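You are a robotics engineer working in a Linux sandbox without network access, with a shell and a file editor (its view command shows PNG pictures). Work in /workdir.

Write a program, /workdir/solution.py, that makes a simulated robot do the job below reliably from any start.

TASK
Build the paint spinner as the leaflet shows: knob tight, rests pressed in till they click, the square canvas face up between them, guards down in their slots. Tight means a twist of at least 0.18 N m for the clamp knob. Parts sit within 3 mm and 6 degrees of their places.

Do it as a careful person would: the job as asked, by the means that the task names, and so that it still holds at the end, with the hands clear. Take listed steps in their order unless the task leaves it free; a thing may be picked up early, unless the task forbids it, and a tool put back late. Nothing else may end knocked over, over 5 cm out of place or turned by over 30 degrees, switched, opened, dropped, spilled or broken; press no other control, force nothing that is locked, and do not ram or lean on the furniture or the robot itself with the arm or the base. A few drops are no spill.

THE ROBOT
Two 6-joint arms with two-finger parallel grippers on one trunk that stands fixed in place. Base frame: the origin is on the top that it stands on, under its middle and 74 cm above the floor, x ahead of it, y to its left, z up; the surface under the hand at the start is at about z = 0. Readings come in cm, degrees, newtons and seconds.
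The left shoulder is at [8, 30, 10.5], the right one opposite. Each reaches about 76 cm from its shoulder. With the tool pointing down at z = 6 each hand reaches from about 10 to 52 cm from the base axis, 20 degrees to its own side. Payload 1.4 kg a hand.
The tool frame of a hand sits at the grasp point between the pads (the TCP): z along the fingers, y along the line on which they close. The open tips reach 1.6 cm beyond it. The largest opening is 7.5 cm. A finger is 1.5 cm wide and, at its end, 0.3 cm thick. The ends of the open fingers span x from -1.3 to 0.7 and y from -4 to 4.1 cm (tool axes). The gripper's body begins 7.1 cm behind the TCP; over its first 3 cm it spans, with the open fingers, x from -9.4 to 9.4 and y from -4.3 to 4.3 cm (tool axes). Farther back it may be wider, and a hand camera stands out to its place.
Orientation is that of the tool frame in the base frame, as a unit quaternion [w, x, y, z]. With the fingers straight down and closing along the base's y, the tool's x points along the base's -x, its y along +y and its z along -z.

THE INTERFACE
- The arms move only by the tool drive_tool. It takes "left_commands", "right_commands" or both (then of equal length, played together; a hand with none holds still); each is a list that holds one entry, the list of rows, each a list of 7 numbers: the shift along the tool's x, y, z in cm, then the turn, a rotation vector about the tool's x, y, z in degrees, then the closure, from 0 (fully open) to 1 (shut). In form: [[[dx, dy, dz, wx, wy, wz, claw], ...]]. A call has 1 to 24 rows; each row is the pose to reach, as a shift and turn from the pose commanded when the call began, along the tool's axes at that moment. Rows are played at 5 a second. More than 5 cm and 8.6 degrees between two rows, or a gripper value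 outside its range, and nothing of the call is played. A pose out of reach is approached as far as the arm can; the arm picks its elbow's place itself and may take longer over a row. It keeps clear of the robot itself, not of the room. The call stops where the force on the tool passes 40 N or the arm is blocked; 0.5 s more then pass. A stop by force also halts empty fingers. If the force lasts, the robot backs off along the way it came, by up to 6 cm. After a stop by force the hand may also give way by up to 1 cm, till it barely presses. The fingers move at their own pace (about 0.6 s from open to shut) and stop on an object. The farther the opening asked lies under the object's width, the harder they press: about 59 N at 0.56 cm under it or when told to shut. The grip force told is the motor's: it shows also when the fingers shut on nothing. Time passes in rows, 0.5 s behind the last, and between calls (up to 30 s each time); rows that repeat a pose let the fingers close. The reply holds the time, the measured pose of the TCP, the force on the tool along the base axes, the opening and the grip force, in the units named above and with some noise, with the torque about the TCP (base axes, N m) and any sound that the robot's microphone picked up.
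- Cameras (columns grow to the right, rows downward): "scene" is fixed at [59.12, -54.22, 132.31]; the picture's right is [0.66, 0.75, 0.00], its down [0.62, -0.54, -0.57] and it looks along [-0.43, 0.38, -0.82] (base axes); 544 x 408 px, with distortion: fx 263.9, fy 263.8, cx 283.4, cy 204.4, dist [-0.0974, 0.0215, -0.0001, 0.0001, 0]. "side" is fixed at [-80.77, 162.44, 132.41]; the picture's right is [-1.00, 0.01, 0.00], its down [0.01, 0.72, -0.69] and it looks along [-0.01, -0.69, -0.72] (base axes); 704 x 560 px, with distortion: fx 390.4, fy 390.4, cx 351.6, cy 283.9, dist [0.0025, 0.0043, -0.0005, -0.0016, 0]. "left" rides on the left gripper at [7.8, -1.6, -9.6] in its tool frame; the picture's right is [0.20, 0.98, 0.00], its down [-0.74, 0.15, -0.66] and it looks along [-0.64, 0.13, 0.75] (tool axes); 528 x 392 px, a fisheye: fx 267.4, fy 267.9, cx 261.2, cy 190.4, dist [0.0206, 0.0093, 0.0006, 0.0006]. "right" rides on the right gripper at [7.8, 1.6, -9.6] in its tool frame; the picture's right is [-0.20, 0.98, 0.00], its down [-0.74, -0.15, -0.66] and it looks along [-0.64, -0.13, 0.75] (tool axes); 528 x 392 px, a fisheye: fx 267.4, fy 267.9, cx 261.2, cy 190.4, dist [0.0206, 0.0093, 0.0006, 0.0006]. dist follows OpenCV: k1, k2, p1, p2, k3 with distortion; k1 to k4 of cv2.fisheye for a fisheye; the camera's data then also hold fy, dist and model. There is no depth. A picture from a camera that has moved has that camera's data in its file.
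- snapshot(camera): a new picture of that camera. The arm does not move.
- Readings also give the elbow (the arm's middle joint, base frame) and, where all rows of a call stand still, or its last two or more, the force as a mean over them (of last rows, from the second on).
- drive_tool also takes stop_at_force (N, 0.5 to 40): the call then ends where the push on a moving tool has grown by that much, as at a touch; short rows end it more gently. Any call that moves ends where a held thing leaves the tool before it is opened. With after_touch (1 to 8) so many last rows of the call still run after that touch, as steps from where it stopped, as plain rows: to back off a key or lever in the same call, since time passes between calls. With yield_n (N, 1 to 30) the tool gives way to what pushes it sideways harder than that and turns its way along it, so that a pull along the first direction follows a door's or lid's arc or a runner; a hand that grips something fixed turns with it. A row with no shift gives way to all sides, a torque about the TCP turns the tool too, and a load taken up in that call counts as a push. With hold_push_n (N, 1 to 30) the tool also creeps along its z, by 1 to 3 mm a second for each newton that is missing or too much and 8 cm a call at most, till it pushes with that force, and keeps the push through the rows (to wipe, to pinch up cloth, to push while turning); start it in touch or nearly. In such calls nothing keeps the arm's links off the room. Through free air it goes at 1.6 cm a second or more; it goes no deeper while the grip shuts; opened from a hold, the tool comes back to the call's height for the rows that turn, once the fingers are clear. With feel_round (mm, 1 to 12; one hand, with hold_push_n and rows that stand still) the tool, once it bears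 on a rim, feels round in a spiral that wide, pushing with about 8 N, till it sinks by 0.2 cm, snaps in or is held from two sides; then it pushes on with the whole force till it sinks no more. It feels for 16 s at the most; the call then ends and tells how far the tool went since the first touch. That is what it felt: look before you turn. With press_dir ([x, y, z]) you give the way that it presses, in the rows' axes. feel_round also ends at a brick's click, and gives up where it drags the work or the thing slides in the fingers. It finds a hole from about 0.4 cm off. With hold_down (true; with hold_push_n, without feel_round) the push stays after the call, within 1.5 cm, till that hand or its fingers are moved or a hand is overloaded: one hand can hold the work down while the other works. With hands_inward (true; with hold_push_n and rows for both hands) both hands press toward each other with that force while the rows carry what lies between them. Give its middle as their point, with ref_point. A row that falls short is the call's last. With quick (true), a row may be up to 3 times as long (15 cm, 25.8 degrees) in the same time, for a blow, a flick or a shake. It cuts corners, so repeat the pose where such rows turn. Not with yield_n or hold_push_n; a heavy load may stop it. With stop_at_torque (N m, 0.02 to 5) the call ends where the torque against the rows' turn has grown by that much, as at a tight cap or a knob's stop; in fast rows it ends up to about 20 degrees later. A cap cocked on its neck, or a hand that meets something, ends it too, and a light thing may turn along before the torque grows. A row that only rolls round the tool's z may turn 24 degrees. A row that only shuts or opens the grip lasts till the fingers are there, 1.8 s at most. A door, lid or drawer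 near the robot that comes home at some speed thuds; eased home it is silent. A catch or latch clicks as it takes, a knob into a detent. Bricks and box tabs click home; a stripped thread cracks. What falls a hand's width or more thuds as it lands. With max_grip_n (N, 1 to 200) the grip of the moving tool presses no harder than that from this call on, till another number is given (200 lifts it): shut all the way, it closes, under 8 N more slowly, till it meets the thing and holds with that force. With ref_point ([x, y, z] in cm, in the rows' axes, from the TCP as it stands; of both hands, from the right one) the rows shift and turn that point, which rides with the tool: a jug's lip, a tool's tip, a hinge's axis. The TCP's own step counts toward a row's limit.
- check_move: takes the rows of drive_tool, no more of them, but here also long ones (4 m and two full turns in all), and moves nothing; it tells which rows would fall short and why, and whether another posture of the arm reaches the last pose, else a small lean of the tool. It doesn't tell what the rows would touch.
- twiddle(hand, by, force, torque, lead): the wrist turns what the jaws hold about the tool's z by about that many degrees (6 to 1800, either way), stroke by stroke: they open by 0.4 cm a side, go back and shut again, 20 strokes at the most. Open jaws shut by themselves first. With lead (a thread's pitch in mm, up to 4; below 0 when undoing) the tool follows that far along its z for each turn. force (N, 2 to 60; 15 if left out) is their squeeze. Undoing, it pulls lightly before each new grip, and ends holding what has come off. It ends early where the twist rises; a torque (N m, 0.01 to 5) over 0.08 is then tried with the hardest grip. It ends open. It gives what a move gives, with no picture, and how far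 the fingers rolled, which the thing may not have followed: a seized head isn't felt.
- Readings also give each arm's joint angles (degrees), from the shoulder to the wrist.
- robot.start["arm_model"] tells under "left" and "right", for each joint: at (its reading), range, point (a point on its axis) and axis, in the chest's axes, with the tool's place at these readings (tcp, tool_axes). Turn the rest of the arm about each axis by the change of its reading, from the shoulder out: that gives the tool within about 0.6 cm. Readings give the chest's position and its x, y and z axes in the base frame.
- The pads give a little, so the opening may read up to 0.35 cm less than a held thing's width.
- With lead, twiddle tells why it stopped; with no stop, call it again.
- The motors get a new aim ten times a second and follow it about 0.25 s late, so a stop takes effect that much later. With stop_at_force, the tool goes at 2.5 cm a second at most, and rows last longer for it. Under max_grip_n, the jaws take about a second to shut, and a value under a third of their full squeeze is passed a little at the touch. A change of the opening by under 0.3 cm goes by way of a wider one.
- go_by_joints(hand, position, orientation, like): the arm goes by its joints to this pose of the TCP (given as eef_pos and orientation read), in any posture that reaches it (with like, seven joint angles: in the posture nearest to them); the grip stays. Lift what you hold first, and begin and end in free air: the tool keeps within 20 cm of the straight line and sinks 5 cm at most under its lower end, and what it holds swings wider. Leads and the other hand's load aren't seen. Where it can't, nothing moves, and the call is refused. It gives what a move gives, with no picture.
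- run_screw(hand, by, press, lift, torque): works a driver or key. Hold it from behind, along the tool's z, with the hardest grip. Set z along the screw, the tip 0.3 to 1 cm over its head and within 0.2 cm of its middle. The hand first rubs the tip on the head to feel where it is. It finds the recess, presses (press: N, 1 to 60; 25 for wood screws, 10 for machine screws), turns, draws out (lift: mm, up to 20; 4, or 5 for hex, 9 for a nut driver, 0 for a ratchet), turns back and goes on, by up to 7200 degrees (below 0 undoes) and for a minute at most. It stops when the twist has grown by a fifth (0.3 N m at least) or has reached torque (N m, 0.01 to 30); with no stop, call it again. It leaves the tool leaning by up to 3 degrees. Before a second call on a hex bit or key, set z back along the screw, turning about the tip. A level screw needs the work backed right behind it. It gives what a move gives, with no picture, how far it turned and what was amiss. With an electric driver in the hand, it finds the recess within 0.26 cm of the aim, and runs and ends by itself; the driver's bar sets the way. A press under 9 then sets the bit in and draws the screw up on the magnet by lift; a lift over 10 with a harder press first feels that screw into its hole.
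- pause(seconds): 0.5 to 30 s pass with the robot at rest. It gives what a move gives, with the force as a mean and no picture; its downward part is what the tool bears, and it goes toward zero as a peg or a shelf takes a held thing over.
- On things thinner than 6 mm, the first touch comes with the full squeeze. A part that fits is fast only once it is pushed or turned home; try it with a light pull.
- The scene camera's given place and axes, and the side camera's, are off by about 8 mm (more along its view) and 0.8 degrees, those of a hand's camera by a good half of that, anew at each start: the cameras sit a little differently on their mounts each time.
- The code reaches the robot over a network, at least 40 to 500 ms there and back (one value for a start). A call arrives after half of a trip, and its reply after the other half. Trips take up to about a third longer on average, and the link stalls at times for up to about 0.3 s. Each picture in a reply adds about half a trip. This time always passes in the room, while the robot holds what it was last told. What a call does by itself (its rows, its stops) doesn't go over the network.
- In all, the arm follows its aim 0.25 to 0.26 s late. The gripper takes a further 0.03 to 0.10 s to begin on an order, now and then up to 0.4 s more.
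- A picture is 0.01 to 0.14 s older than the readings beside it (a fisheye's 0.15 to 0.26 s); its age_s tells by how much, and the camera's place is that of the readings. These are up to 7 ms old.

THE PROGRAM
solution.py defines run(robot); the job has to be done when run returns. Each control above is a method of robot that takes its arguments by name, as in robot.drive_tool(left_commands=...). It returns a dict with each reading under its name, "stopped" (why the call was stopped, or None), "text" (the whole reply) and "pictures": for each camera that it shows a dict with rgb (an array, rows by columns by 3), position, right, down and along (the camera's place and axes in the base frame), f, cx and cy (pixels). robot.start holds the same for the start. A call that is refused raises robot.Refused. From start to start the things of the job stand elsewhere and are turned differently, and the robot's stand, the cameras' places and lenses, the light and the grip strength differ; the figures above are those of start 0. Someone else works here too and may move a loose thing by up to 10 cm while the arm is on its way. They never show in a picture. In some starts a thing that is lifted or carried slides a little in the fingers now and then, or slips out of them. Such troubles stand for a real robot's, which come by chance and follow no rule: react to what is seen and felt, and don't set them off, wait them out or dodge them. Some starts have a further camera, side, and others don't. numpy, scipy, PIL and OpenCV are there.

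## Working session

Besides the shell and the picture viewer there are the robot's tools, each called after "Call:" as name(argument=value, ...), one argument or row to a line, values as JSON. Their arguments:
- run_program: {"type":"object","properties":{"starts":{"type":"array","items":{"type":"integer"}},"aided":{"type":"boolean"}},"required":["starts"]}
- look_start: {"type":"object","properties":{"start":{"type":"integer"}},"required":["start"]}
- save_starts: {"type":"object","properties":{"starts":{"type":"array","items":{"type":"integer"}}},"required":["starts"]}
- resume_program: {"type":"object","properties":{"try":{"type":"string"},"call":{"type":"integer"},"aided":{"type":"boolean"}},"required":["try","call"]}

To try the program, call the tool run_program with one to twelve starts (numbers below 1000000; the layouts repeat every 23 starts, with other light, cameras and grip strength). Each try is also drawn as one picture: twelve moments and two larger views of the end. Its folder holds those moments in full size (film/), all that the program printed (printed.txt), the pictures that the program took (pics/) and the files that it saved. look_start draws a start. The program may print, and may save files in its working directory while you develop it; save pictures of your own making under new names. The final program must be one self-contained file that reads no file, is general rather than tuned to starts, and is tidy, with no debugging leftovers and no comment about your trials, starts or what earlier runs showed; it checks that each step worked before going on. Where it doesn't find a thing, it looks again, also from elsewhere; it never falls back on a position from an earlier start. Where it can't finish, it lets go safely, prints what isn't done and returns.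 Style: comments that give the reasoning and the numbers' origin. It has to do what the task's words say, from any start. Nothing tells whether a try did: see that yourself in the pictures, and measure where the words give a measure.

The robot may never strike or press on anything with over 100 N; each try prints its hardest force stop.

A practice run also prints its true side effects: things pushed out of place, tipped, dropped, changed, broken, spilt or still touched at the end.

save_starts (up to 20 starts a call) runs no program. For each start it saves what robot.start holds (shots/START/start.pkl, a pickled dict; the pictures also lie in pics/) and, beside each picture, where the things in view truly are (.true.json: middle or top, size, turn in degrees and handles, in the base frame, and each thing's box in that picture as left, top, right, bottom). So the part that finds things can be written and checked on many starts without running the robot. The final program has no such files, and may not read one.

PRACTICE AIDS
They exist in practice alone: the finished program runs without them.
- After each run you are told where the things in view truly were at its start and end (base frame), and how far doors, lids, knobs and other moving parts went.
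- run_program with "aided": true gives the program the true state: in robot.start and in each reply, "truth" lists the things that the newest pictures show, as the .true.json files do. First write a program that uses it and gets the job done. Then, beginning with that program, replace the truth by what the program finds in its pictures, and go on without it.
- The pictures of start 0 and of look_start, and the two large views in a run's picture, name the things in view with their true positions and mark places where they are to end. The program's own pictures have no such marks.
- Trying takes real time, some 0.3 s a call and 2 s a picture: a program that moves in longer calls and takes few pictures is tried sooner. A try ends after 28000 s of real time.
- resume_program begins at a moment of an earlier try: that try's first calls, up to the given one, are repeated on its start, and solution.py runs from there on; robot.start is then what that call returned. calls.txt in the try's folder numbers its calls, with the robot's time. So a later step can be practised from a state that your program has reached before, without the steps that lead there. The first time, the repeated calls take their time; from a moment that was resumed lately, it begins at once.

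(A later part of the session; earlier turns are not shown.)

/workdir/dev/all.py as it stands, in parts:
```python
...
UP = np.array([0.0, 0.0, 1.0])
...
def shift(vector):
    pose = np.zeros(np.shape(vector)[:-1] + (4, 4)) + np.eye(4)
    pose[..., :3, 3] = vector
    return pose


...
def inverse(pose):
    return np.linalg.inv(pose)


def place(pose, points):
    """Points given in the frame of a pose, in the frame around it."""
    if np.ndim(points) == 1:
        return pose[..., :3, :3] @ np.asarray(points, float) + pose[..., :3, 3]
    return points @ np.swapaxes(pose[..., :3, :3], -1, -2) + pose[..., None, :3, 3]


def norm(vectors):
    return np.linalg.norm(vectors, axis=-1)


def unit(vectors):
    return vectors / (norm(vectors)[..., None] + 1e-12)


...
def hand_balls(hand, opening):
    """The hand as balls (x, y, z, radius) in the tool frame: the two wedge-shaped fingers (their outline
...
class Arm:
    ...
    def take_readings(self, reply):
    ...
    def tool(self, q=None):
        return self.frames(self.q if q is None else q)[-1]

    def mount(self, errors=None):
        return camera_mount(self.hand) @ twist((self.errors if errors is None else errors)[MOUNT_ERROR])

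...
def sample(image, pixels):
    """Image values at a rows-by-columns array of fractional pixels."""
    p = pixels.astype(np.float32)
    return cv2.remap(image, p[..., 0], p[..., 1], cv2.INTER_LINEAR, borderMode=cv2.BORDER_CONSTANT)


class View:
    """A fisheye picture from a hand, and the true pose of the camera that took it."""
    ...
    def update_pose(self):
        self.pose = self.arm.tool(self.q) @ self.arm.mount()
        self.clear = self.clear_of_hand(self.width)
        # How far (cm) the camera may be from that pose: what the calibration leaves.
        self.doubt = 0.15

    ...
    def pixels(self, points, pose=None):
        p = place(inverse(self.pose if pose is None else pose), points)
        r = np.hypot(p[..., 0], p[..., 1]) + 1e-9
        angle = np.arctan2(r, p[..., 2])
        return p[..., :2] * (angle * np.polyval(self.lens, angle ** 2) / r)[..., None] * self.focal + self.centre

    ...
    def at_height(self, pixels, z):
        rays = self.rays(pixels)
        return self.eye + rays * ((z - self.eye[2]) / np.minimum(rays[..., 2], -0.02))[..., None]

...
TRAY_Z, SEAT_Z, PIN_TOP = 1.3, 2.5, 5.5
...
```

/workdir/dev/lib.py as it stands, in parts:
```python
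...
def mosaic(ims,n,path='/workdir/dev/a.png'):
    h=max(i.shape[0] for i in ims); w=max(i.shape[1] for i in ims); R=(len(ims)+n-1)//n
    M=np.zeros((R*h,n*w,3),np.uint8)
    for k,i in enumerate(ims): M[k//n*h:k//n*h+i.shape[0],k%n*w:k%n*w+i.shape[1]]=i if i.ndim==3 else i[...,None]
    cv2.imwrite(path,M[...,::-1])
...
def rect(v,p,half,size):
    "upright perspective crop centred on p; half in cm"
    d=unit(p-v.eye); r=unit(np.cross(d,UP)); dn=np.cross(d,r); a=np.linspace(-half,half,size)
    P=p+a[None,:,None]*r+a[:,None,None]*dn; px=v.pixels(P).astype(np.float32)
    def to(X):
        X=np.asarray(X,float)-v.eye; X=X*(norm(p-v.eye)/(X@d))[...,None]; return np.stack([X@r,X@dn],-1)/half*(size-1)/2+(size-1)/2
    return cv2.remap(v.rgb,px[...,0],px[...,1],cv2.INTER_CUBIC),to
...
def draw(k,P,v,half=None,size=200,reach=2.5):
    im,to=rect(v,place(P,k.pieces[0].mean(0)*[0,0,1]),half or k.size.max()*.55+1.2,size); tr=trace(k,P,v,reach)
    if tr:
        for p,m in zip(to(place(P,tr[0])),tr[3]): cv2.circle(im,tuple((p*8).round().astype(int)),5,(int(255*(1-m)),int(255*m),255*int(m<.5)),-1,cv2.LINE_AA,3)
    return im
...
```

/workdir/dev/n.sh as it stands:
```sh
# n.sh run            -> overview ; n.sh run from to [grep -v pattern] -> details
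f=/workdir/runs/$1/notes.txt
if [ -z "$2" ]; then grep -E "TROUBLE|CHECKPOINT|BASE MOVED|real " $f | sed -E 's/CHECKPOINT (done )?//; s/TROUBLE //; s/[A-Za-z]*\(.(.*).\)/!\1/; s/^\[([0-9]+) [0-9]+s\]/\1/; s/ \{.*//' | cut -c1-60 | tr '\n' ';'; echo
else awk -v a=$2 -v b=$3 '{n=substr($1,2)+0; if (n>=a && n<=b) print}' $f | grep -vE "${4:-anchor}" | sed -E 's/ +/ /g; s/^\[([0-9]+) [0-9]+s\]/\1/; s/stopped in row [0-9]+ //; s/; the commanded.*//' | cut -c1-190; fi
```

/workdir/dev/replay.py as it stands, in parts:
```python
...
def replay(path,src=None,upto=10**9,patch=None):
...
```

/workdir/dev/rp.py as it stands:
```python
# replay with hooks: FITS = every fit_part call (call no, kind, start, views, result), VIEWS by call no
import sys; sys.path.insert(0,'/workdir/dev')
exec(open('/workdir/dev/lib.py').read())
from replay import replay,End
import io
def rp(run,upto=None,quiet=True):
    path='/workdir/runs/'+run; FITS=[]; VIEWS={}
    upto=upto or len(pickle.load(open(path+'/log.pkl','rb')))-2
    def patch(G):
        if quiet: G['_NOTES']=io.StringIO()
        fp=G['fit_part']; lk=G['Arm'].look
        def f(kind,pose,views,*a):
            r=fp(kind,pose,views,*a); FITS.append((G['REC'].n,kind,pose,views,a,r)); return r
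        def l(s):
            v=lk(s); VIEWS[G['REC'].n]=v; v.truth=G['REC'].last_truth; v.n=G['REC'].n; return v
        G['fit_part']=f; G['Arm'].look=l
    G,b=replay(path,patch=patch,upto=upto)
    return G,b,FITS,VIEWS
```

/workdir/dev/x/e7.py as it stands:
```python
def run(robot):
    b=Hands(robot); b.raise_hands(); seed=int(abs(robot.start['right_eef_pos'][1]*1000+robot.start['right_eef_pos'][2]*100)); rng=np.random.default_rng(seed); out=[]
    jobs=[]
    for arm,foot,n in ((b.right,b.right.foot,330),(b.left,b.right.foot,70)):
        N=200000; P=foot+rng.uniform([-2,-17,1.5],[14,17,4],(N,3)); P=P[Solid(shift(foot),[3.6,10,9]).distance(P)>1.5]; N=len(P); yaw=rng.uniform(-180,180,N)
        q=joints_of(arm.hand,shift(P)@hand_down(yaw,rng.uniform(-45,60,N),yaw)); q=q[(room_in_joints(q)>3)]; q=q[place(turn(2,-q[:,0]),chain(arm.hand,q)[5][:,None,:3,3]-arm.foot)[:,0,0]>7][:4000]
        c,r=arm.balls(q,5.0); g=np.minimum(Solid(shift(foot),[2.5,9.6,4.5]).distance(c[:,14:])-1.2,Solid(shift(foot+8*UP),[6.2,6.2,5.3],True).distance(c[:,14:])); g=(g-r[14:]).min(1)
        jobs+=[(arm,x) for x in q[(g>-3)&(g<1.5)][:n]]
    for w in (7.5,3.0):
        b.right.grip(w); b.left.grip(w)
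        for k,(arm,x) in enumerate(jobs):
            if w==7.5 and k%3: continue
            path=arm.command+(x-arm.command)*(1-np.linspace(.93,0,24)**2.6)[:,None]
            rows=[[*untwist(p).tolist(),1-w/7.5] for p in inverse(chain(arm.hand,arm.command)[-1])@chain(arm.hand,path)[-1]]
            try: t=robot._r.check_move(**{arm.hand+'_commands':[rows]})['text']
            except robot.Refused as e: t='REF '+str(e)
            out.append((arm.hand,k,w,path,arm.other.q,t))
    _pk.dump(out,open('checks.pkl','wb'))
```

View /workdir/dev/a.png

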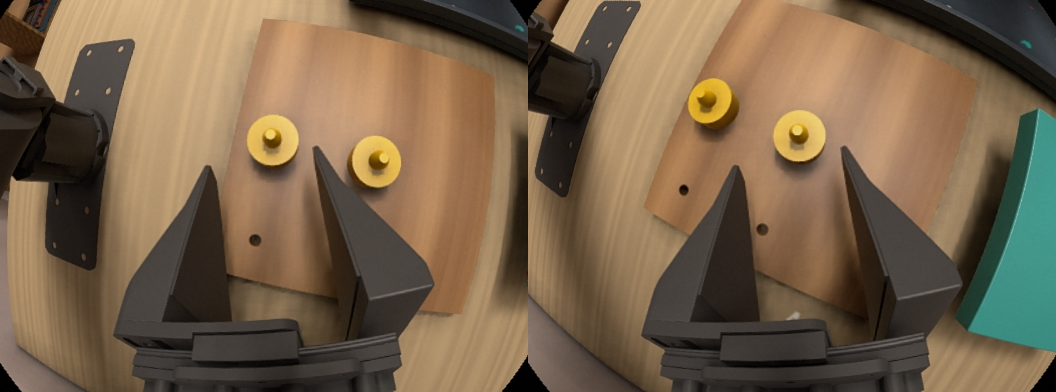

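```bash
cd /workdir && cat > /tmp/a.py <<'E'
exec(open('/workdir/dev/lib.py').read())
import io
class U(pickle.Unpickler):
    def persistent_load(s,n): return globals().get(n)
C=[]
for run in ('29','25','30'):
    L=pickle.load(open('runs/022_start%s/log.pkl'%run,'rb'))
    f=sorted(glob.glob('runs/022_start%s/state*.pkl'%run),key=lambda f:int(f.split('state')[1][:-4]))[1]
    n0,_,b,_=U(open(f,'rb')).load()
    last=None
    for i,(n,k,r) in enumerate(L):
        if n=='drive_tool' and 'text' in r: last=r
        if n=='snapshot' and i>n0:
            arm=b.left if k['camera']=='left' else b.right
            arm.take_readings(last); arm.other.take_readings(last)
            cam=arm.tool()@arm.mount(); T=arm.other.tool(); p=place(T,np.array([-6,0,-6.])); d=p-cam[:3,3]
            if unit(d)@cam[:3,2]>.8: C.append((abs(unit(d)@T[:3,1])-norm(d)/100,run,i,cam,T,r['pictures'][arm.hand],arm,arm.q.copy(),arm.other.width))
C.sort(key=lambda c:-c[0]); ims=[]; seen=[]
for c in C:
    s,run,i,cam,T,pic,arm,q,w=c
    if any(r==run and abs(i-j)<25 for r,j in seen): continue
    seen.append((run,i)); v=View(dict(pic,rgb=cv2.imdecode(pic['rgb'],1)),arm,q)
    im,to=rect(v,place(T,np.array([-4,0,-6.])),11,520); im=(255*(im/255.)**.6).astype(np.uint8)
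    side=np.sign((cam[:3,3]-T[:3,3])@T[:3,1])
    for x,y,z,r in hand_balls(arm.other.hand,round(w,1)):
        if y*side>=0:
            p=place(T,np.array([x,y,z])); cv2.circle(im,tuple(to(p).round().astype(int)),int(r*520/22*norm(place(T,np.array([-4,0,-6.]))-v.eye)/norm(p-v.eye)),(0,255,0),1)
    ims.append(im); print(s,run,i)
    if len(ims)==3: break
mosaic(ims,3)
E
python3 /tmp/a.py
```

```text
0.7191631915486421 30 298
0.6940634818137996 25 202
0.6524489707032475 30 175
```

View /workdir/dev/a.png

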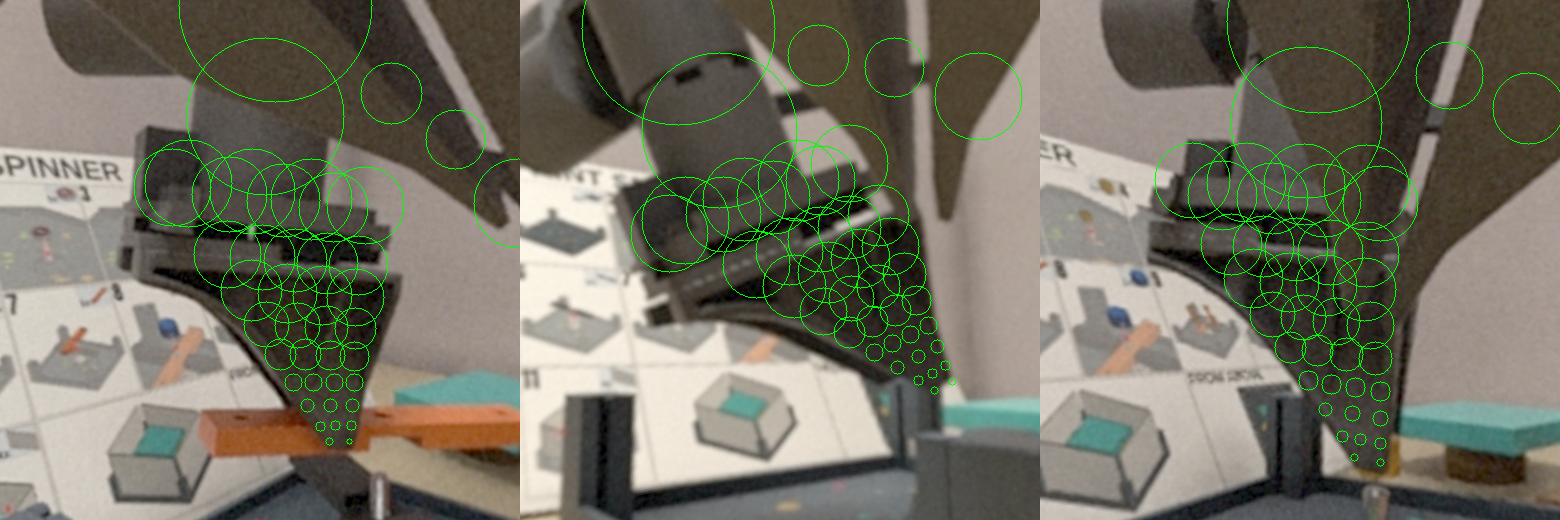

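```bash
cd /workdir && python3 - <<'E'
s=open('/tmp/a.py').read()
i=s.index("    im,to=rect("); j=s.index("    ims.append(im)")
s=s[:i]+'''    side=np.sign((cam[:3,3]-T[:3,3])@T[:3,1]); sc=24
    X,Z=np.meshgrid(np.arange(-13,4,1/sc),np.arange(-14,3,1/sc)); P=place(T,np.stack([X,0*X+side*(w/2+.5),Z],-1).reshape(-1,3))
    im=sample(v.rgb,v.pixels(P).reshape(*X.shape,2)); im=(255*(im/255.)**.6).astype(np.uint8)
    for x in range(-12,4,2):
        for z in range(-12,3,2): cv2.circle(im,(int((x+13)*sc),int((z+14)*sc)),2 if x%10==0 and z%10==0 else 1,(255,0,0) if x%10==0 or z%10==0 else (0,255,0),-1)
    print(place(inverse(T),v.eye),w)
'''+s[j:].replace("==3","==4").replace("ims,3","ims,4")
open('/tmp/a.py','w').write(s)
E
python3 /tmp/a.py
```

```text
[-12.57  23.35  -6.92] 2.5
0.7191631915486421 30 298
[-14.03  24.21  -6.22] 3.8
0.6940634818137996 25 202
[ 4.34 24.02 -3.71] 1.66
0.6524489707032475 30 175
[ -9.54  20.33 -17.29] 2.51
0.6290572009563418 25 306
```

View /workdir/dev/a.png

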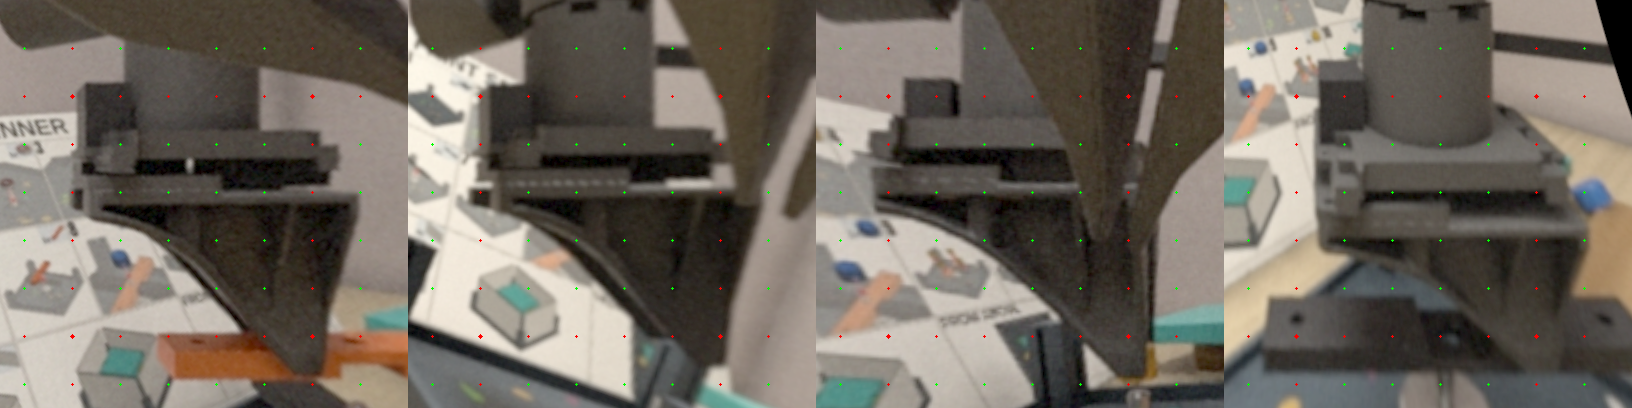

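```bash
cd /workdir; sh dev/n.sh 022_start44 183 260 | cut -c1-140 | head -50; echo; sh dev/n.sh 022_start33; sh dev/n.sh 022_start33 270 500 | cut -c1-140 | tail -32; echo; cat runs/022_start39/notes.txt | head -20 | cut -c1-140
```

```text
184 sight hub 0.42 [0.04 0.08 0.05]
188 sight hub 0.24 [ 0.18 0.23 -0.16]
188 TROUBLE Lost('the hub is no longer where it was')
196 hub 0.51* 0.16 0.12 0.20
196 rest 0.93* 0.94* 0.84* 0.81*
204 inspect hub 129 0.05 [ 8.96 -27.2 1.8 ] 0.0
204 hub 0.16 0.12 0.19 0.07
204 hub 0.16 0.12 0.19 0.07
247 guard 0.88* 0.94* 0.92* 0.89*
247 canvas 0.70* 0.14 0.15 0.16
247 orange arm 0.91*
247 black arm 0.62* 0.06 0.22 0.27
247 hub 0.26 0.35 0.12 0.17
247 rest 0.76* 0.88* 0.79* 0.16 0.14 0.18
247 knob 0.90*
247 hub 0.26 0.35 0.12 0.17

82 survey;114 lower bearing;151 spacer;166 !the bearing is no longer where it was;209 upper bearing;249 hub;342 real 991 cpu 130;
300 guard 0.97* 0.92* 0.96* 0.93*
300 canvas 0.73* 0.15 0.26 0.11
300 board 0.59* 0.17 0.22 0.01
300 orange arm 0.81*
300 black arm 0.68* 0.21 0.12 0.11
300 rest 0.91* 0.88* 0.87*
300 knob 0.87*
309 inspect black arm 167 0.51 [15.86 12.42 0.6 ] 0.05
309 black arm 0.18 0.18 0.31 0.12
342 Traceback (most recent call last):
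342 real 991 cpu 130 {'drive_tool': 520, 'snapshot': 148}

[113 264s] Traceback (most recent call last):
  File "solution.py", line 2358, in run
    try: _run(REC)
         ~~~~^^^^^
  File "solution.py", line 2286, in run
    b = Builder(robot); b.survey(); checkpoint('survey', b)
                        ~~~~~~~~^^
  File "solution.py", line 1312, in survey
    self.calibrate_arm(arm)
    ~~~~~~~~~~~~~~~~~~^^^^^
  File "solution.py", line 1230, in calibrate_arm
    raise Trouble(f"the {arm.hand} camera does not make out the base")
<run_path>.Trouble: the left camera does not make out the base

[113 264s] real 303 cpu 40 {'drive_tool': 103, 'snapshot': 45}
```

```bash
cd /workdir && cat dev/replay.py && cat > /tmp/a.py <<'E'
exec(open('/workdir/dev/rp.py').read())
G,b,F,V=rp('022_start44',205)
for t in V[184].truth:
    if 'hub' in t['name']: print(t['centre'],t['tilt'])
ims=[]
for n in (184,188):
    fs=[f for f in F if f[0]==n]; f=max(fs,key=lambda f:f[5][1]); ims.append(draw(f[1],f[5][0],V[n],5.5,300))
fs=[f for f in F if f[0]==204 and len(f[3])==3]; f=fs[0]
for v in f[3]: ims.append(draw(f[1],f[5][0],v,7,300))
mosaic(ims,5)
E
python3 /tmp/a.py
```

```text
import pickle,cv2,sys,numpy as np
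class End(BaseException): pass
class Refused(Exception): pass
def dec(r):
    r=dict(r); r['pictures']={h:dict(p,rgb=cv2.imdecode(p['rgb'],1)) for h,p in r.get('pictures',{}).items()}; return r
class Replay:
    is_replay=True; Refused=Refused
    def __init__(s,path,upto=10**9):
        s.log=pickle.load(open(path+'/log.pkl','rb')); s.start=dec(s.log[0][2]); s.i=0; s.upto=upto
    def __getattr__(s,n):
        def f(**k):
            s.i+=1
            if s.i>=len(s.log) or s.i>s.upto: raise End('end of log')
            m,kk,r=s.log[s.i]
            if m!=n: raise End(f'diverged at {s.i}: {m} logged, {n} asked')
            if 'refused' in r: raise Refused(r['refused'])
            return dec(r)
        return f
def replay(path,src=None,upto=10**9,patch=None):
    G={'__name__':'sol'}; f=src or path+'/solution.py'; exec(compile(open(f).read(),f,'exec'),G)
    if patch: patch(G)
    B=[]; init=G['Bench'].__init__
    def ini(s,*a): B.append(s); init(s,*a)
    G['Bench'].__init__=ini
    try: G['run'](Replay(path,upto))
    except End as e: print(e)
    return G,(B or [None])[0]
if __name__=='__main__': replay(*sys.argv[1:])
end of log
[26.7, -59.6, 3.1] 0
```

View /workdir/dev/a.png

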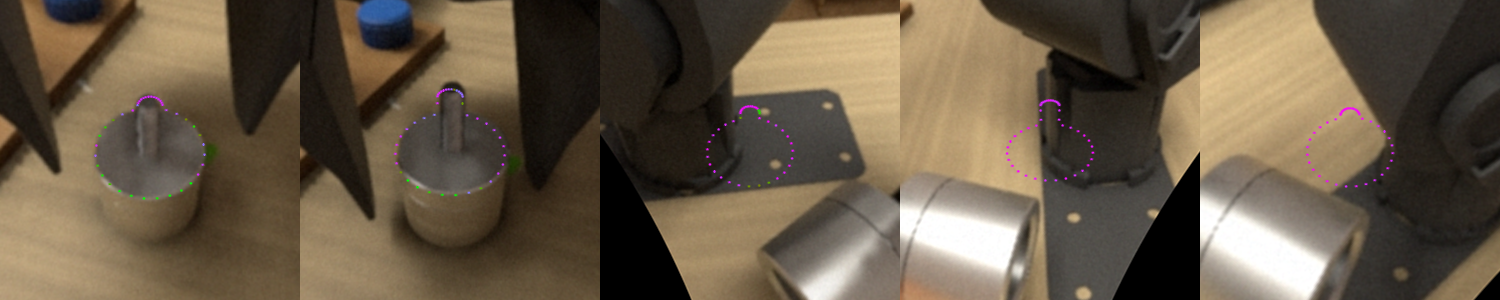

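```bash
cd /workdir && cat > dev/tr.py <<'E'
# tr.py run name [from to]: changes of a thing's true place
import pickle,sys,numpy as np
L=pickle.load(open('/workdir/runs/%s/log.pkl'%sys.argv[1],'rb')); a,b=map(int,sys.argv[3:5]) if len(sys.argv)>3 else (0,9999); old=[]
for i,(n,k,r) in enumerate(L):
    if not a<=i<=b: continue
    for t in r.get('truth') or []:
        if sys.argv[2] in t['name'] and not any(np.linalg.norm(np.subtract(t['centre'],c))<.35 and abs(t['tilt']-d)<5 for c,d in old[-6:]):
            old.append((t['centre'],t['tilt'])); print(i,t['centre'],t['yaw'],t['tilt'],'L',r.get('left_grip_width'),'R',r.get('right_grip_width'),r.get('right_eef_pos'))
E
python3 dev/tr.py 022_start44 hub 180 260 | head -20; tail -8 runs/022_start44/printed.txt | cut -c1-300
```

```text
180 [26.7, -59.6, 3.1] 0.0 0 L None R None None
193 [34.6, -55.8, 18.4] 24.0 44 L 0.49 R 0.65 [34.19, -53.97, 20.71]
195 [32.8, -53.1, 17.8] 45.0 39 L 0.49 R 0.65 [32.76, -51.61, 20.36]
197 [15.5, -23.5, 6.3] 132.0 84 L 0.49 R 0.7 [13.9, -22.16, 7.61]
199 [17.5, -16.4, 13.1] 43.0 66 L 0.49 R 0.7 [17.43, -14.94, 14.92]
200 [13.2, -20.1, 5.5] -102.0 86 L 0.49 R 0.7 [15.2, -20.53, 6.55]
203 [5.6, -19.2, 9.7] -62.0 87 L 0.49 R 0.7 [7.28, -18.53, 10.92]
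205 [28.5, -9.2, 17.3] 133.0 112 L 0.49 R 0.7 [29.47, -11.92, 17.52]
207 [30.5, -38.9, 17.1] 66.0 116 L 0.49 R 0.7 [28.81, -40.81, 17.22]
209 [34.7, -43.3, 19.9] 55.0 122 L 0.49 R 0.7 [33.24, -45.47, 19.8]
211 [20.3, -54.0, 15.7] -52.0 95 L 0.49 R 0.7 [18.28, -55.02, 16.94]
213 [40.9, -8.7, 12.7] 114.0 106 L 0.49 R 0.7 [41.94, -11.33, 13.23]
215 [42.5, -37.8, 11.5] 81.0 126 L 0.49 R 0.7 [41.86, -40.61, 11.27]
217 [22.0, -2.4, 15.5] 168.0 101 L 0.49 R 0.7 [23.29, -4.95, 16.34]
219 [14.9, -56.3, 15.3] -161.0 78 L 0.49 R 0.7 [13.29, -57.25, 17.15]
222 [42.5, -49.8, 27.0] 29.0 112 L 0.49 R 0.7 [40.9, -51.4, 27.38]
224 [34.2, -23.3, 14.0] 89.0 127 L 0.49 R 0.7 [34.19, -26.12, 13.67]
226 [19.0, -43.9, 25.5] -65.0 45 L 0.49 R 0.7 [20.61, -44.52, 28.02]
249 [21.1, -47.5, 12.3] -108.0 116 L 0.49 R 0.7 [22.7, -45.77, 12.07]
251 [37.6, -13.9, 17.7] 11.0 103 L 0.49 R 0.7 [35.53, -12.56, 17.78]
TimeoutError: dev time limit
```

```bash
cd /workdir && cat > /tmp/a.py <<'E'
exec(open('/workdir/dev/rp.py').read())
G,b,F,V=rp('022_start39')
ims=[]
print(b.base[:3,3])
for n,v in V.items():
    if v.arm.hand=='left' and n>20:
        g=G['guess_base'](v); s=g is not None and G['sight_base'](v,g,(3,5),8)
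        s2=G['sight_base'](v,b.base,(3,5),8)
        print(n,v.eye,norm(v.eye-b.base[:3,3]).round(),None if g is None else g[:3,3],s and s.marks,s2 and s2.marks, v.at_height([v.centre[0], 90], TRAY_Z))
        ims.append(v.rgb[:260])
mosaic(ims[:6],3)
E
python3 /tmp/a.py
```

```text
end of log
[ 38.32 -29.25   0.  ]
81 [16.1  -5.64 37.75] 50.0 None False None [ 20.99 -29.57   1.3 ]
85 [17.08 -7.05 39.65] 50.0 None False None [ 12.76 -23.62   1.3 ]
88 [15.22 -0.04 27.52] 46.0 None False None [  8.61 -29.67   1.3 ]
90 [24.62 -7.83 29.11] 39.0 None False None [ 40.94 -36.05   1.3 ]
93 [ 18.7  -21.91  31.61] 38.0 None False None [ 47.71 -28.     1.3 ]
95 [  7.89 -15.52  33.63] 47.0 None False None [ 18.39 -24.13   1.3 ]
97 [25.7  -4.35 43.93] 52.0 None False None [ 62.85 -12.36   1.3 ]
99 [11.73 -5.62 34.36] 49.0 None False None [ 21.53 -23.95   1.3 ]
101 [15.8  -2.29 33.99] 49.0 None False None [ 28.77 -22.07   1.3 ]
103 [24.24  4.32 38.1 ] 53.0 [ 41.9  -31.61  -0.  ] 16 None [ 45.99 -25.72   1.3 ]
107 [32.19 -6.71 28.32] 37.0 None False None [ 25.1  -33.95   1.3 ]
109 [29.23  6.42 35.03] 51.0 None False None [19.75 -9.51  1.3 ]
111 [27.78 -6.19 29.9 ] 39.0 [ 37.96 -30.01   0.  ] 15 None [ 28.08 -23.7    1.3 ]
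```

View /workdir/dev/a.png

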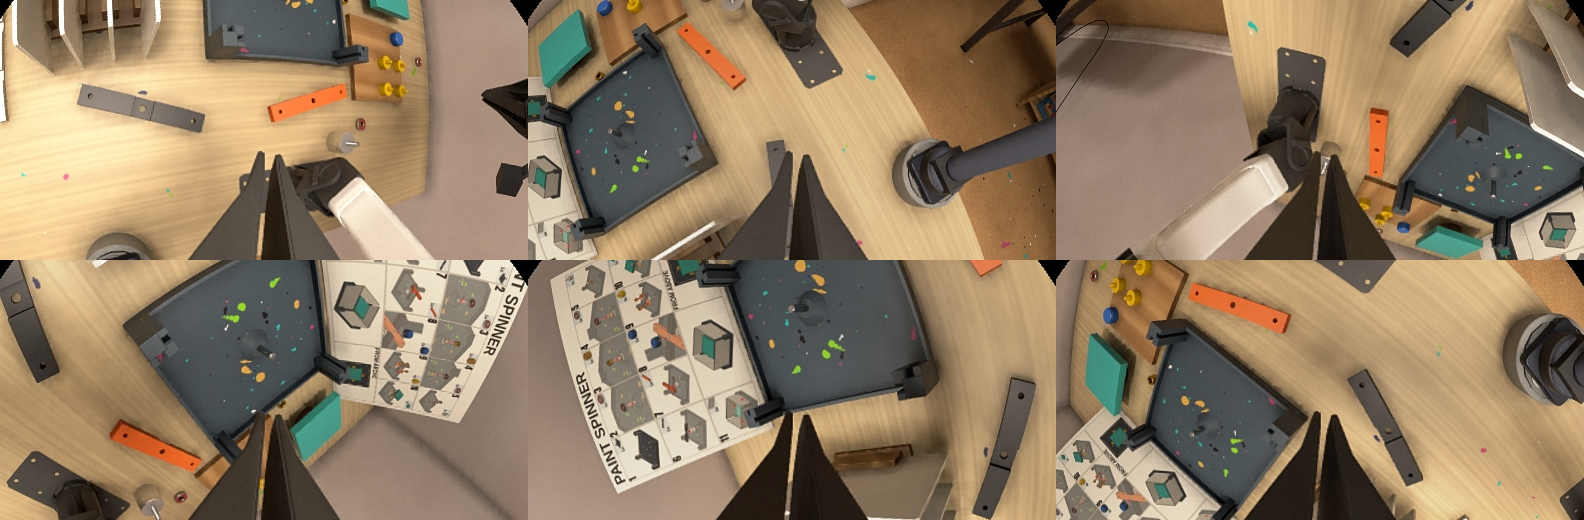

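```bash
cd /workdir && cat > /tmp/a.py <<'E'
exec(open('/workdir/dev/rp.py').read())
G,b,F,V=rp('022_start39')
pickle.dump([(v.rgb,v.q,v.width) for n,v in V.items() if v.arm.hand=='left' and n>20],open('/tmp/v39.pkl','wb'))
print(b.left.errors[:6])
ims=[]
for n in (85,90,93,95,107):
    v=V[n]; 
    for upd in (0,1):
        if upd: v.update_pose()
        ahead=v.at_height([v.centre[0], 90], TRAY_Z); sp,ar=G['find_spots'](v,shift(ahead),30,9)
        near=norm(sp-b.base[:3,3])<18
        print(n,upd,len(sp),near.sum(),np.sort(ar[near])[::-1][:7], G['guess_base'](v) is not None)
    plan,shown=v.plan(v.rgb,b.base@shift(TRAY_Z*UP),16,9); ims.append(plan); print(np.median(plan[100:200,100:200].reshape(-1,3),0))
mosaic(ims,5)
E
python3 /tmp/a.py
```

```text
end of log
[ 0.44 -0.06  0.05  3.95  1.93 -1.98]
85 0 11 11 [2.96 1.97 1.26 0.74 0.53 0.36 0.3 ] False
85 1 11 11 [2.28 0.99 0.41 0.4  0.29 0.25 0.23] True
[73. 79. 81.]
90 0 23 22 [2.95 1.39 1.38 1.18 0.76 0.58 0.58] False
90 1 21 20 [2.26 1.11 1.04 0.95 0.56 0.44 0.43] True
[76. 83. 85.]
93 0 16 16 [1.99 1.35 1.32 1.19 0.78 0.77 0.53] False
93 1 16 16 [1.64 1.08 1.01 1.   0.63 0.59 0.44] True
[74. 80. 81.]
95 0 15 13 [3.1  1.21 0.84 0.69 0.69 0.33 0.33] False
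95 1 17 17 [2.3  0.99 0.96 0.94 0.52 0.51 0.47] True
[74. 80. 82.]
107 0 9 9 [2.41 1.63 0.65 0.4  0.27 0.24 0.12] False
107 1 8 7 [2.33 0.38 0.26 0.22 0.13 0.1  0.05] False
[0. 0. 0.]
```

```bash
cd /workdir && grep -h "text:" runs/022_*/notes.txt | sed -E 's/^\[[0-9]+ [0-9]+s\] //; s/[-0-9.]+/N/g' | sort | uniq -c | sort -rn | cut -c1-330; sh dev/n.sh 022_start32 140 175 | cut -c1-150; echo; sh dev/n.sh 022_start30 97 125 | cut -c1-150; python3 dev/tr.py 022_start30 bearing 96 125
```

```text
     27 text: the right tool went since the first touch: [N, N, N]
      9 text: heard: snap
      5 text: left hand out of reach, approached as far as the arm can: row N (row N: the arm would meet the robot's body; short by N cm and N degrees)
      4 text: right hand out of reach, approached as far as the arm can: row N (row N: the arm would meet the other arm; short by N cm and N degrees)
      4 text: left hand out of reach, approached as far as the arm can: row N (row N: the arm would meet the other arm; short by N cm and N degrees)
      3 text: right hand out of reach, approached as far as the arm can: row N (row N: the arm would meet the robot's body; short by N cm and N degrees)
      1 text: right hand out of reach, approached as far as the arm can: row N (row N: the arm can't take that pose from this posture; short by N cm and N degrees)
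140 held spacer 0.83 [ 0.1 -0.03 -0.05 -0.18 0.06 0. ] (0.25 0.35 6.26 t0.7 y45.1) | spa 0.2,0.3 z6.3 y25 t3
146 slide 1.65 (0.02 0.05 5.18 t0.6 y45.2) F-3,-3,2 M-0.05 w1.59 | spa -0.0,0.1 z5.2 y25 t2
148 held spacer 0.82 [-0.09 0.01 0.02 0.15 1.31 0. ] (-0.12 0.04 5.24 t1.6 y45.3) | spa -0.0,0.1 z5.2 y25 t2
149 text: the right tool went since the first touch: [0.04, -0.01, 0.0]
149 felt -1.94 F0,-1,8 M0.04 w1.59 | spa 0.0,0.0 z3.3 y25 t2
150 slide -0.35 (0.03 -0.09 3.17 t1.0 y45.3) F1,1,15 M-0.03 w1.59 | spa 0.1,0.0 z3.3 y25 t1
152 text: right hand out of reach, approached as far as the arm can: row 1 (row 1: the arm can't take that pose from this posture; short by 0.0 cm and
152 TROUBLE OutOfReach('the right arm falls short of a pose')
160 slide -0.25 (6.05 -34.68 -0.24 t0.5 y0.5) F0,0,2 M-0.04 w3.00 | spa 0.0,0.0 z3.3 y24 t0
171 inspect spacer 126 0.02 [ 44.13 -33.37 0.7 ] 0.0
171 spacer 0.57 0.14 0.61* 0.17 0.08 0.16 0.26 0.13 0.22 0.15

98 sight bearing 0.8 [0.19 0.17 0.09]
101 sight bearing 0.84 [-0.03 -0.03 0.1 ]
102 gripped 2.42 [ 0.03 0. 0.07 0. -0.04 0. ]
104 stopped: (right hand): the held thing left the tool
104 TROUBLE Lost('(right hand): the held thing left the tool
115 guard 0.95*
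115 orange arm 0.91*
115 bearing 0.99* 1.00*
115 == bearing 133 right 0.16 [ 0.1 0. -0.99] [-0.23 0. 1.79] 4.8 (0.00 -0.00 2.50 t0.0 y15.0)
118 sight bearing 0.94 [-0.05 0.04 0.17]
122 sight bearing 0.91 [ 0.09 -0.05 0.1 ]
96 [20.0, -15.6, 0.4] 5.0 0 L None R None None
96 [22.0, -8.0, 0.4] -118.0 0 L None R None None
103 [20.0, -15.5, 3.5] 3.0 0 L 0.53 R 2.42 [19.81, -15.63, 4.86]
104 [30.2, -15.6, 1.7] -10.0 0 L 0.53 R 0.0 [38.04, -19.74, 17.43]
```

```bash
cd /workdir && sh dev/n.sh 022_start26; sh dev/n.sh 022_start26 205 330 | cut -c1-170 | head -40; cat dev/st.py
```

```text
83 survey;116 lower bearing;160 spacer;179 !the fingers shut to 2.98 cm on the bearing;280 real 793 cpu 101;
205 held bearing 0.81 [ 0.12 -0.05 -0.02 -0.98 -1.33 -0. ] (-0.18 -0.63 7.17 t1.3 y44.6) | bea -0.3,-0.7 z7.3 y-60 t3 | bea 0.0,0.0 z2.5 y163 t0
209 held bearing 0.84 [ 0.04 -0.01 -0.03 -0.26 -0.95 0. ] (0.14 0.00 5.80 t0.7 y44.7) | bea 0.0,-0.1 z6.0 y-60 t2 | bea 0.0,0.0 z2.5 y163 t0
215 slide 0.25 (-0.15 -0.19 5.15 t0.6 y45.3) F1,1,7 M0.00 w2.42 | bea -0.3,-0.3 z5.4 y-59 t3 | bea 0.0,0.0 z2.5 y163 t0
217 held bearing 0.91 [ 0.03 -0.01 -0.02 -0.49 -0.46 -0. ] (-0.18 -0.15 5.17 t0.3 y45.5) | bea -0.3,-0.3 z5.4 y-59 t3 | bea 0.0,0.0 z2.5 y163 t0
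218 slide -0.35 (-0.27 -0.21 4.91 t0.3 y45.7) F0,1,12 M0.00 w2.42 | bea -0.4,-0.3 z5.2 y-60 t6 | bea 0.0,0.0 z2.5 y163 t0
223 refit bearing 0.23 (-0.86 -0.69 4.55 t0.6 y45.0) | bea -4.2,-3.2 z1.3 y-42 t180 | bea 0.0,0.0 z2.5 y163 t0
227 refit bearing 0.04 (-0.03 -0.06 4.63 t0.1 y45.0) | bea -4.2,-3.2 z1.3 y-42 t180 | bea 0.0,0.0 z2.5 y163 t0
233 refit bearing 0.04 (-0.07 0.09 4.48 t0.3 y45.0) | bea -4.2,-3.2 z1.3 y-42 t180 | bea 0.0,0.0 z2.5 y163 t0
250 guard 0.86* 0.82* 0.67* 0.79* 0.41 0.50 0.39
250 black arm 0.62* 0.25 0.17 0.09
250 bearing 0.77* 0.08 0.04 0.09
257 inspect bearing 151 0.55 [33.67 -8.87 1.7 ] 0.0
257 bearing 0.13 0.08 0.04 0.15
257 bearing 0.13 0.08 0.04 0.15
280 Traceback (most recent call last):
280 real 793 cpu 101 {'drive_tool': 376, 'snapshot': 108}
# accuracy of held-part measurement at the last hover, and what the first slide did
import sys,re,glob,numpy as np
for d in sorted(glob.glob('runs/%s_*'%sys.argv[1])):
    out=[]; last=None; anch=[]; n=0
    for l in open(d+'/notes.txt'):
        if ' == ' in l: out.append('\n   '+l.split()[3][:3]+l.split('[')[1].split()[-2][0]+':'); last=None
        if ' anchor ' in l: anch.append(l.split()[3][0]+l.split()[4])
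        m=re.search(r'\((-?[\d.]+) (-?[\d.]+) (-?[\d.]+) t',l); T=[list(map(float,t)) for t in re.findall(r'\| \w+ (-?[\d.]+),(-?[\d.]+) z(-?[\d.]+)',l)]
        if ' held ' in l and m and T:
            p=np.array(m.groups(),float); t=np.array(max(T,key=lambda t:t[2])); t[2]+=.9*('rest' in l); last='e%d,%d,%d%s'%(*np.round(10*(p-t)),''.join(anch))
        if ' held ' in l or 'refit' in l: anch=[]
        if ' slide ' in l and last and m and not ' slide -' in l: out.append(last+' F'+re.search(r'F\S+,(\S+)',l).group(1)); last=None
        if ' slide -' in l: last=None
        if ' felt ' in l: out.append('felt'+l.split()[3])
        if 'snap' in l and 'heard' in l: out.append('SNAP')
    print(d[-2:],re.sub(r'\n   \w+:(?= \n|$)','',' '.join(out)).replace('\n  ','|'))
```

```bash
cd /workdir && python3 dev/st.py 022; sh dev/n.sh 022_start25 215 266 | cut -c1-150 | grep -v "text:"
```

```text
23     
24 | bear: e1,0,-1r14l4 F1      
25 | bear: e0,0,0r10l10 F4 | spar: e-1,0,1r11 F1 | bear: e0,0,0r12 F1 | hubr: e-4,0,2r10 F12 felt-2.28 felt0.01 e-4,0,1r8 F9 felt-0.02 e0,1,1r9 F-2 e-1,1,1r11 F0 | blar: e1,0,-2r13l11 F8 felt-2.54 | orar: e0,0,0r7l8 F1 | knor: e1,0,1l5 F3 felt-0.57 | resr: e1,-1,1 F3 SNAP felt-0.46 | resr: e1,0,0 F4 felt-0.62 SNAP | resr: e1,-1,0 F1 SNAP felt-0.61
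26 | bear: e0,0,0r11l9 F1 | spar: e1,0,-1r12l7 F8 felt-2.06  | bear: e1,1,-2r12l13 F7
27 | bear: e0,0,0r11l4 F0 | spar: e-1,0,1r11 F1 felt-0.61  | bear: e-2,-1,1r10l12 F1 | hubr: e-2,-2,1r5l12 F1     
28 | bear: e1,1,-2r14l5 F1 | spar: e-2,-2,0r13l12 F1  | bear: e0,1,-1r14l8 F1 | hubr: e-2,-2,3r14l8 F10 felt-2.48     
29 | bear: e0,1,0r12l9 F1  | spar: e-1,1,0r12l4 F1 | bear: e0,1,0r12l4 F0 | hubr: e-2,-1,1r12l4 F0 | blar: e0,0,0r11l11 F1 | orar: e-1,1,0r6 F0 | knor: e0,1,1 F10 felt-0.05 e-1,3,1 F-2 e-2,1,1 F12 felt-0.55 | resr: e-1,2,1 F4 SNAP felt-0.59 | resr: e-1,2,3 F3 SNAP felt-0.26   | resr: e-1,4,3 F3 SNAP felt-0.36 | resr: e-2,3,2 F5 felt-0.0 e-2,2,2 F1 SNAP felt-0.5
30  | bear: e0,0,0r12l10 F1 | spar: e-1,-1,1r13l9 F1 | bear: e0,-1,0r13l11 F1 | hubr: e5,0,-2r9l8 F7 felt-2.62 | blar: e-1,-1,2r9l5 F1 | orar: e1,-1,1r4l10 F1 | knor: e1,0,1r4 F17 felt-0.51 | resr: e1,0,1 F8 felt-0.02 e1,1,1 F1 SNAP felt-0.46 | resr: e1,1,1 F1 SNAP felt-0.47
32 | bear: e0,1,0r14l10 F1 | spar: e0,0,0r14l11 F2 felt-1.94
33 | bear: e1,1,-1r13l8 F1 felt-2.98 | spar: e1,1,-1r13l15 F1  | bear: e0,0,1r13l11 F1 | hubr: e1,2,1r13l12 F1
39 
44 | bear: e0,0,1r11l4 F2 felt-2.77 | spar: e-2,1,4r11l4 F1 felt-0.76 | bear: e0,0,0r11 F1 
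215 held hub 0.39 [-0.18 0.03 0.06 -0.5 -0.08 -0. ] (-0.52 0.03 8.18 t0.7 y-0.2) | hub -0.4,0.1 z8.0 y74 t2
222 held hub 0.37 [-0.17 0.04 0.05 0.48 1.45 0. ] (-0.17 0.10 5.87 t1.7 y0.5) | hub 0.2,0.1 z5.7 y74 t1
227 slide 2.1 (0.59 -0.08 5.32 t1.6 y-0.5) F-2,0,12 M0.01 w3.88 | hub 0.8,0.1 z5.0 y76 t7
229 held hub 0.39 [-0.32 -0.02 -0.01 -0.55 9.54 0.01] (0.30 0.04 5.43 t7.8 y-0.3) | hub 0.8,0.1 z5.0 y76 t7
230 stopped: (right hand): it sank and bears again, or is held from two sides
230 felt -2.28 F0,0,6 M0.02 w3.88 | hub 0.2,-0.0 z2.7 y76 t6
231 stopped: (right hand): the force on the tool changed by as much as was asked
231 slide -0.35 (-0.16 0.07 3.15 t5.6 y-0.3) F-2,-1,4 M0.03 w3.88 | hub 0.2,-0.0 z2.7 y76 t6
232 felt 0.01 F-3,0,8 M-0.06 w3.88 | hub 0.2,-0.0 z2.7 y77 t7
233 slide 4.65 (0.26 -0.05 7.30 t6.0 y0.5) F0,0,-3 M-0.02 w3.88 | hub 0.6,-0.1 z6.8 y77 t7
235 held hub 0.4 [-0.2 -0.13 0.13 -1.32 0.42 0. ] (0.05 -0.19 7.30 t6.8 y0.4) | hub 0.6,-0.1 z6.8 y77 t7
240 held hub 0.39 [-0.11 0.07 -0.07 0.89 1.72 -0. ] (-0.15 -0.06 6.05 t1.7 y-0.6) | hub 0.2,-0.1 z5.9 y76 t1
242 slide 2.1 (0.84 0.03 5.47 t1.9 y0.3) F-2,-1,9 M-0.03 w3.88 | hub 1.1,0.1 z5.5 y77 t0
244 held hub 0.38 [ 0.21 0.08 -0.02 0.75 1. 0. ] (1.14 0.16 5.57 t1.4 y0.2) | hub 1.1,0.1 z5.5 y77 t0
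245 felt -0.02 F0,0,7 M0.01 w3.88 | hub 1.1,0.2 z5.5 y77 t1
246 slide 4.65 (-1.51 0.21 6.72 t0.4 y0.3) F0,0,-2 M-0.04 w3.88 | hub -1.5,0.3 z6.3 y78 t4
248 held hub 0.4 [ 0.15 -0.02 0.01 -0.05 0.7 0. ] (-1.41 0.24 6.58 t1.2 y0.5) | hub -1.5,0.3 z6.3 y78 t4
254 held hub 0.39 [-0.29 0.02 -0.04 -0.08 3. 0. ] (-0.35 0.06 5.82 t3.3 y0.2) | hub -0.2,0.0 z5.7 y78 t3
258 slide 2.1 (0.01 -0.02 4.91 t0.2 y-0.1) F0,0,0 M0.02 w3.88 | hub 0.0,0.0 z4.9 y78 t1
260 held hub 0.37 [-0.09 -0.01 0.02 0.18 -0.34 0. ] (-0.08 0.01 4.94 t0.6 y0.1) | hub 0.0,0.0 z4.9 y78 t1
261 stopped: (right hand): the force on the tool changed by as much as was asked
261 slide -0.35 (0.01 0.06 2.94 t0.7 y0.2) F-2,0,4 M0.00 w3.88 | hub 0.1,-0.0 z2.9 y78 t1
266 refit hub 0.58 (-0.03 0.03 2.94 t0.6 y0.0) | hub 0.1,-0.0 z2.9 y78 t0
266 CHECKPOINT done hub
```

```bash
cd /workdir
cat > /tmp/a.py <<'E'
exec(open('/workdir/dev/rp.py').read())
import replay as R, io
rows=[]
def patch(G):
    G['_NOTES']=io.StringIO(); sd=G['Arm'].send
    def s(a,c,*p,**k):
        aim=a.aim.copy(); r=sd(a,c,*p,**k); n=G['REC'].n
        if n>=216 and a.hand=='right':
            P=a.tool(); print(n,len(c),'q',a.q.round(1),'aim-q',(aim-a.q).round(1),'cmd-q',(c[-1]-a.q).round(1),'tip',G['place'](P,np.array([0,0,3.])).round(2),a.force.round(0))
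        return r
    G['Arm'].send=s
R.replay('/workdir/runs/022_start25',upto=247,patch=patch)
E
python3 /tmp/a.py | sed -E 's/ +/ /g'
```

```text
216 9 q [ 3.7 -3. 114.2 48.6 -0.5 0.5] aim-q [ 0.1 -0. -0.3 0.3 0. 0.3] cmd-q [-0.1 0.3 0.1 -0.8 -0.4 -0.3] tip [ 35.66 -27.92 6.48] [-1. 1. 0.]
217 5 q [ 3.5 -2.9 114.2 48.6 -0.8 0.5] aim-q [ 0.2 -0.1 0. -0. 0.1 -0. ] cmd-q [ 0.1 0.2 0.1 -0.8 -0.4 -0.3] tip [ 35.65 -27.9 6.45] [-1. 1. -0.]
218 5 q [ 3.7 -3. 114.3 48.6 -0.8 0.5] aim-q [-0.2 0.1 -0.1 0. -0.2 0. ] cmd-q [-0.1 0.2 -0. -0.8 -0.5 -0.3] tip [ 35.61 -27.81 6.43] [ 1. -0. 1.]
219 5 q [ 3.5 -2.9 114.2 48.5 -0.8 0.4] aim-q [ 0.2 -0.1 0.1 -0. 0.1 0.1] cmd-q [ 0.1 0.1 0. -0.8 0.1 -0.2] tip [ 35.67 -27.93 6.41] [-2. -0. -2.]
220 5 q [ 3.6 -2.9 114.2 48.5 -0.9 0.4] aim-q [-0.1 -0.1 -0. 0. -0.1 -0. ] cmd-q [-0. 0.1 -0. -0.8 -0.5 -0.2] tip [ 35.65 -27.81 6.38] [ 1. 0. -0.]
223 7 q [ 4. -4.1 115.5 47. -0.1 1. ] aim-q [ 0.1 0.1 0.3 -0.3 0.2 -0. ] cmd-q [ 0.2 -0.2 0.3 -1.1 0.6 0.6] tip [ 35.81 -27.86 6.48] [ 2. -1. 0.]
224 5 q [ 4.2 -4.1 115.5 46.8 0.4 1.1] aim-q [-0.2 0. -0. 0.2 -0.3 -0.1] cmd-q [-0. -0.2 0.2 -0.9 0.2 0.5] tip [ 35.87 -27.89 6.48] [ 0. -1. -0.]
225 5 q [ 4.1 -4.2 115.8 46.8 0.4 1.2] aim-q [ 0.1 0.1 -0.3 0.1 0. -0.1] cmd-q [ 0.1 -0.1 -0.1 -0.1 0.3 0.4] tip [ 35.71 -27.92 6.35] [-1. -0. -2.]
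226 5 q [ 4.2 -4.3 115.7 46.8 0.4 1.2] aim-q [-0.1 0.1 0.1 -0.2 -0. 0. ] cmd-q [-0. -0. 0. -1. 0.2 0.4] tip [ 35.77 -27.89 6.44] [ 0. -0. -2.]
227 7 q [ 3.9 -4.2 117.2 43.7 0.3 1.3] aim-q [ 0.3 0.3 0.3 0.8 0.1 -0.1] cmd-q [ 0.2 0.7 0.3 -0.2 0.3 0.2] tip [ 36.38 -27.97 5.87] [-2. -0. 12.]
230 2 q [ 3.9 -6.3 124.9 36. 0.2 1.3] aim-q [ 0.3 2.4 -7.4 8.6 0.2 -0.1] cmd-q [ 0.3 2.7 -7.3 7.6 0.4 0.2] tip [ 35.91 -27.98 3.64] [-0. 0. 6.]
231 6 q [ 3.7 -6.3 124.9 36. -0.1 1.3] aim-q [ 0.1 0.7 0.9 -1.6 0.3 -0.1] cmd-q [-0. 0.9 1. -2.1 -0. -0.6] tip [ 35.91 -27.97 3.63] [-2. -1. 4.]
232 2 q [ 3.3 -5.1 123.5 37.4 -0.9 0.3] aim-q [ 0.4 -1.2 1.4 -1.4 0.8 1. ] cmd-q [ 0.4 -1.2 1.4 -1.4 0.8 1. ] tip [ 35.89 -27.98 3.62] [-3. -0. 8.]
233 11 q [ 3.3 -6.6 115.5 46.2 -0.6 0.2] aim-q [-0.1 0.3 -0.8 1.4 -0.3 0. ] cmd-q [-0.2 0.1 -1. 1.9 -0.5 -0.4] tip [ 36.33 -28.06 7.78] [ 0. -0. -3.]
236 8 q [ 3.1 -13.1 125.4 36.4 -1.1 1.3] aim-q [-0.2 -0. 0.1 -0.4 -0.5 -0.6] cmd-q [-0.3 -0.2 0.2 -0.8 -1. -0.1] tip [ 36.06 -27.92 6.64] [3. 0. 0.]
237 5 q [ 3. -13.1 125.4 36.3 -1.1 1.3] aim-q [ 0.1 0. 0. -0.2 -0. 0. ] cmd-q [-0.2 -0.2 0.2 -1.1 -1. -0.1] tip [ 36.11 -27.97 6.66] [ 0. 0. -2.]
238 5 q [ 3.2 -13.3 125.6 35.9 -1.1 1.3] aim-q [-0.2 0.2 -0.2 0.2 -0.2 0. ] cmd-q [-0.4 0. 0. -0.9 -1.1 -0.1] tip [ 36.21 -27.87 6.74] [ 0. -0. -1.]
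241 7 q [ 3.7 -14.2 127.3 33.6 -0.7 0.7] aim-q [ 0.1 -0.2 0.2 -0.1 0.2 0.3] cmd-q [-0.1 -0.2 0.2 -0.9 -0.1 -0.8] tip [ 36.38 -27.78 6.5 ] [ 2. -0. -0.]
242 7 q [ 3.8 -14.2 128.7 30.2 -0.5 0.7] aim-q [-0.1 0.3 0.3 1.4 -0.2 0. ] cmd-q [-0.2 0.4 0.5 0.5 -0.2 -0.7] tip [ 37.14 -27.71 6.25] [-2. -1. 9.]
245 2 q [ 5. -16.2 131.2 27.4 1.5 1.4] aim-q [-1.3 2.3 -2.2 4.2 -2.2 -0.7] cmd-q [-1.5 2.4 -2. 3.3 -2.2 -1.4] tip [ 37.2 -27.67 6.28] [-0. -0. 7.]
246 8 q [ 4.5 -19.4 129.2 36.4 0.1 1. ] aim-q [ 0.2 -0.4 -0. -3.3 1.2 0.1] cmd-q [ 0.1 -0.6 -0.2 -2.9 0.7 -0.3] tip [ 34.51 -27.75 7.37] [ 0. 0. -2.]
end of log/workdir/runs/022_start25/solution.py:620: RuntimeWarning: invalid value encountered in cast
  p = np.round(self.pixels(points, pose)).astype(int)
```

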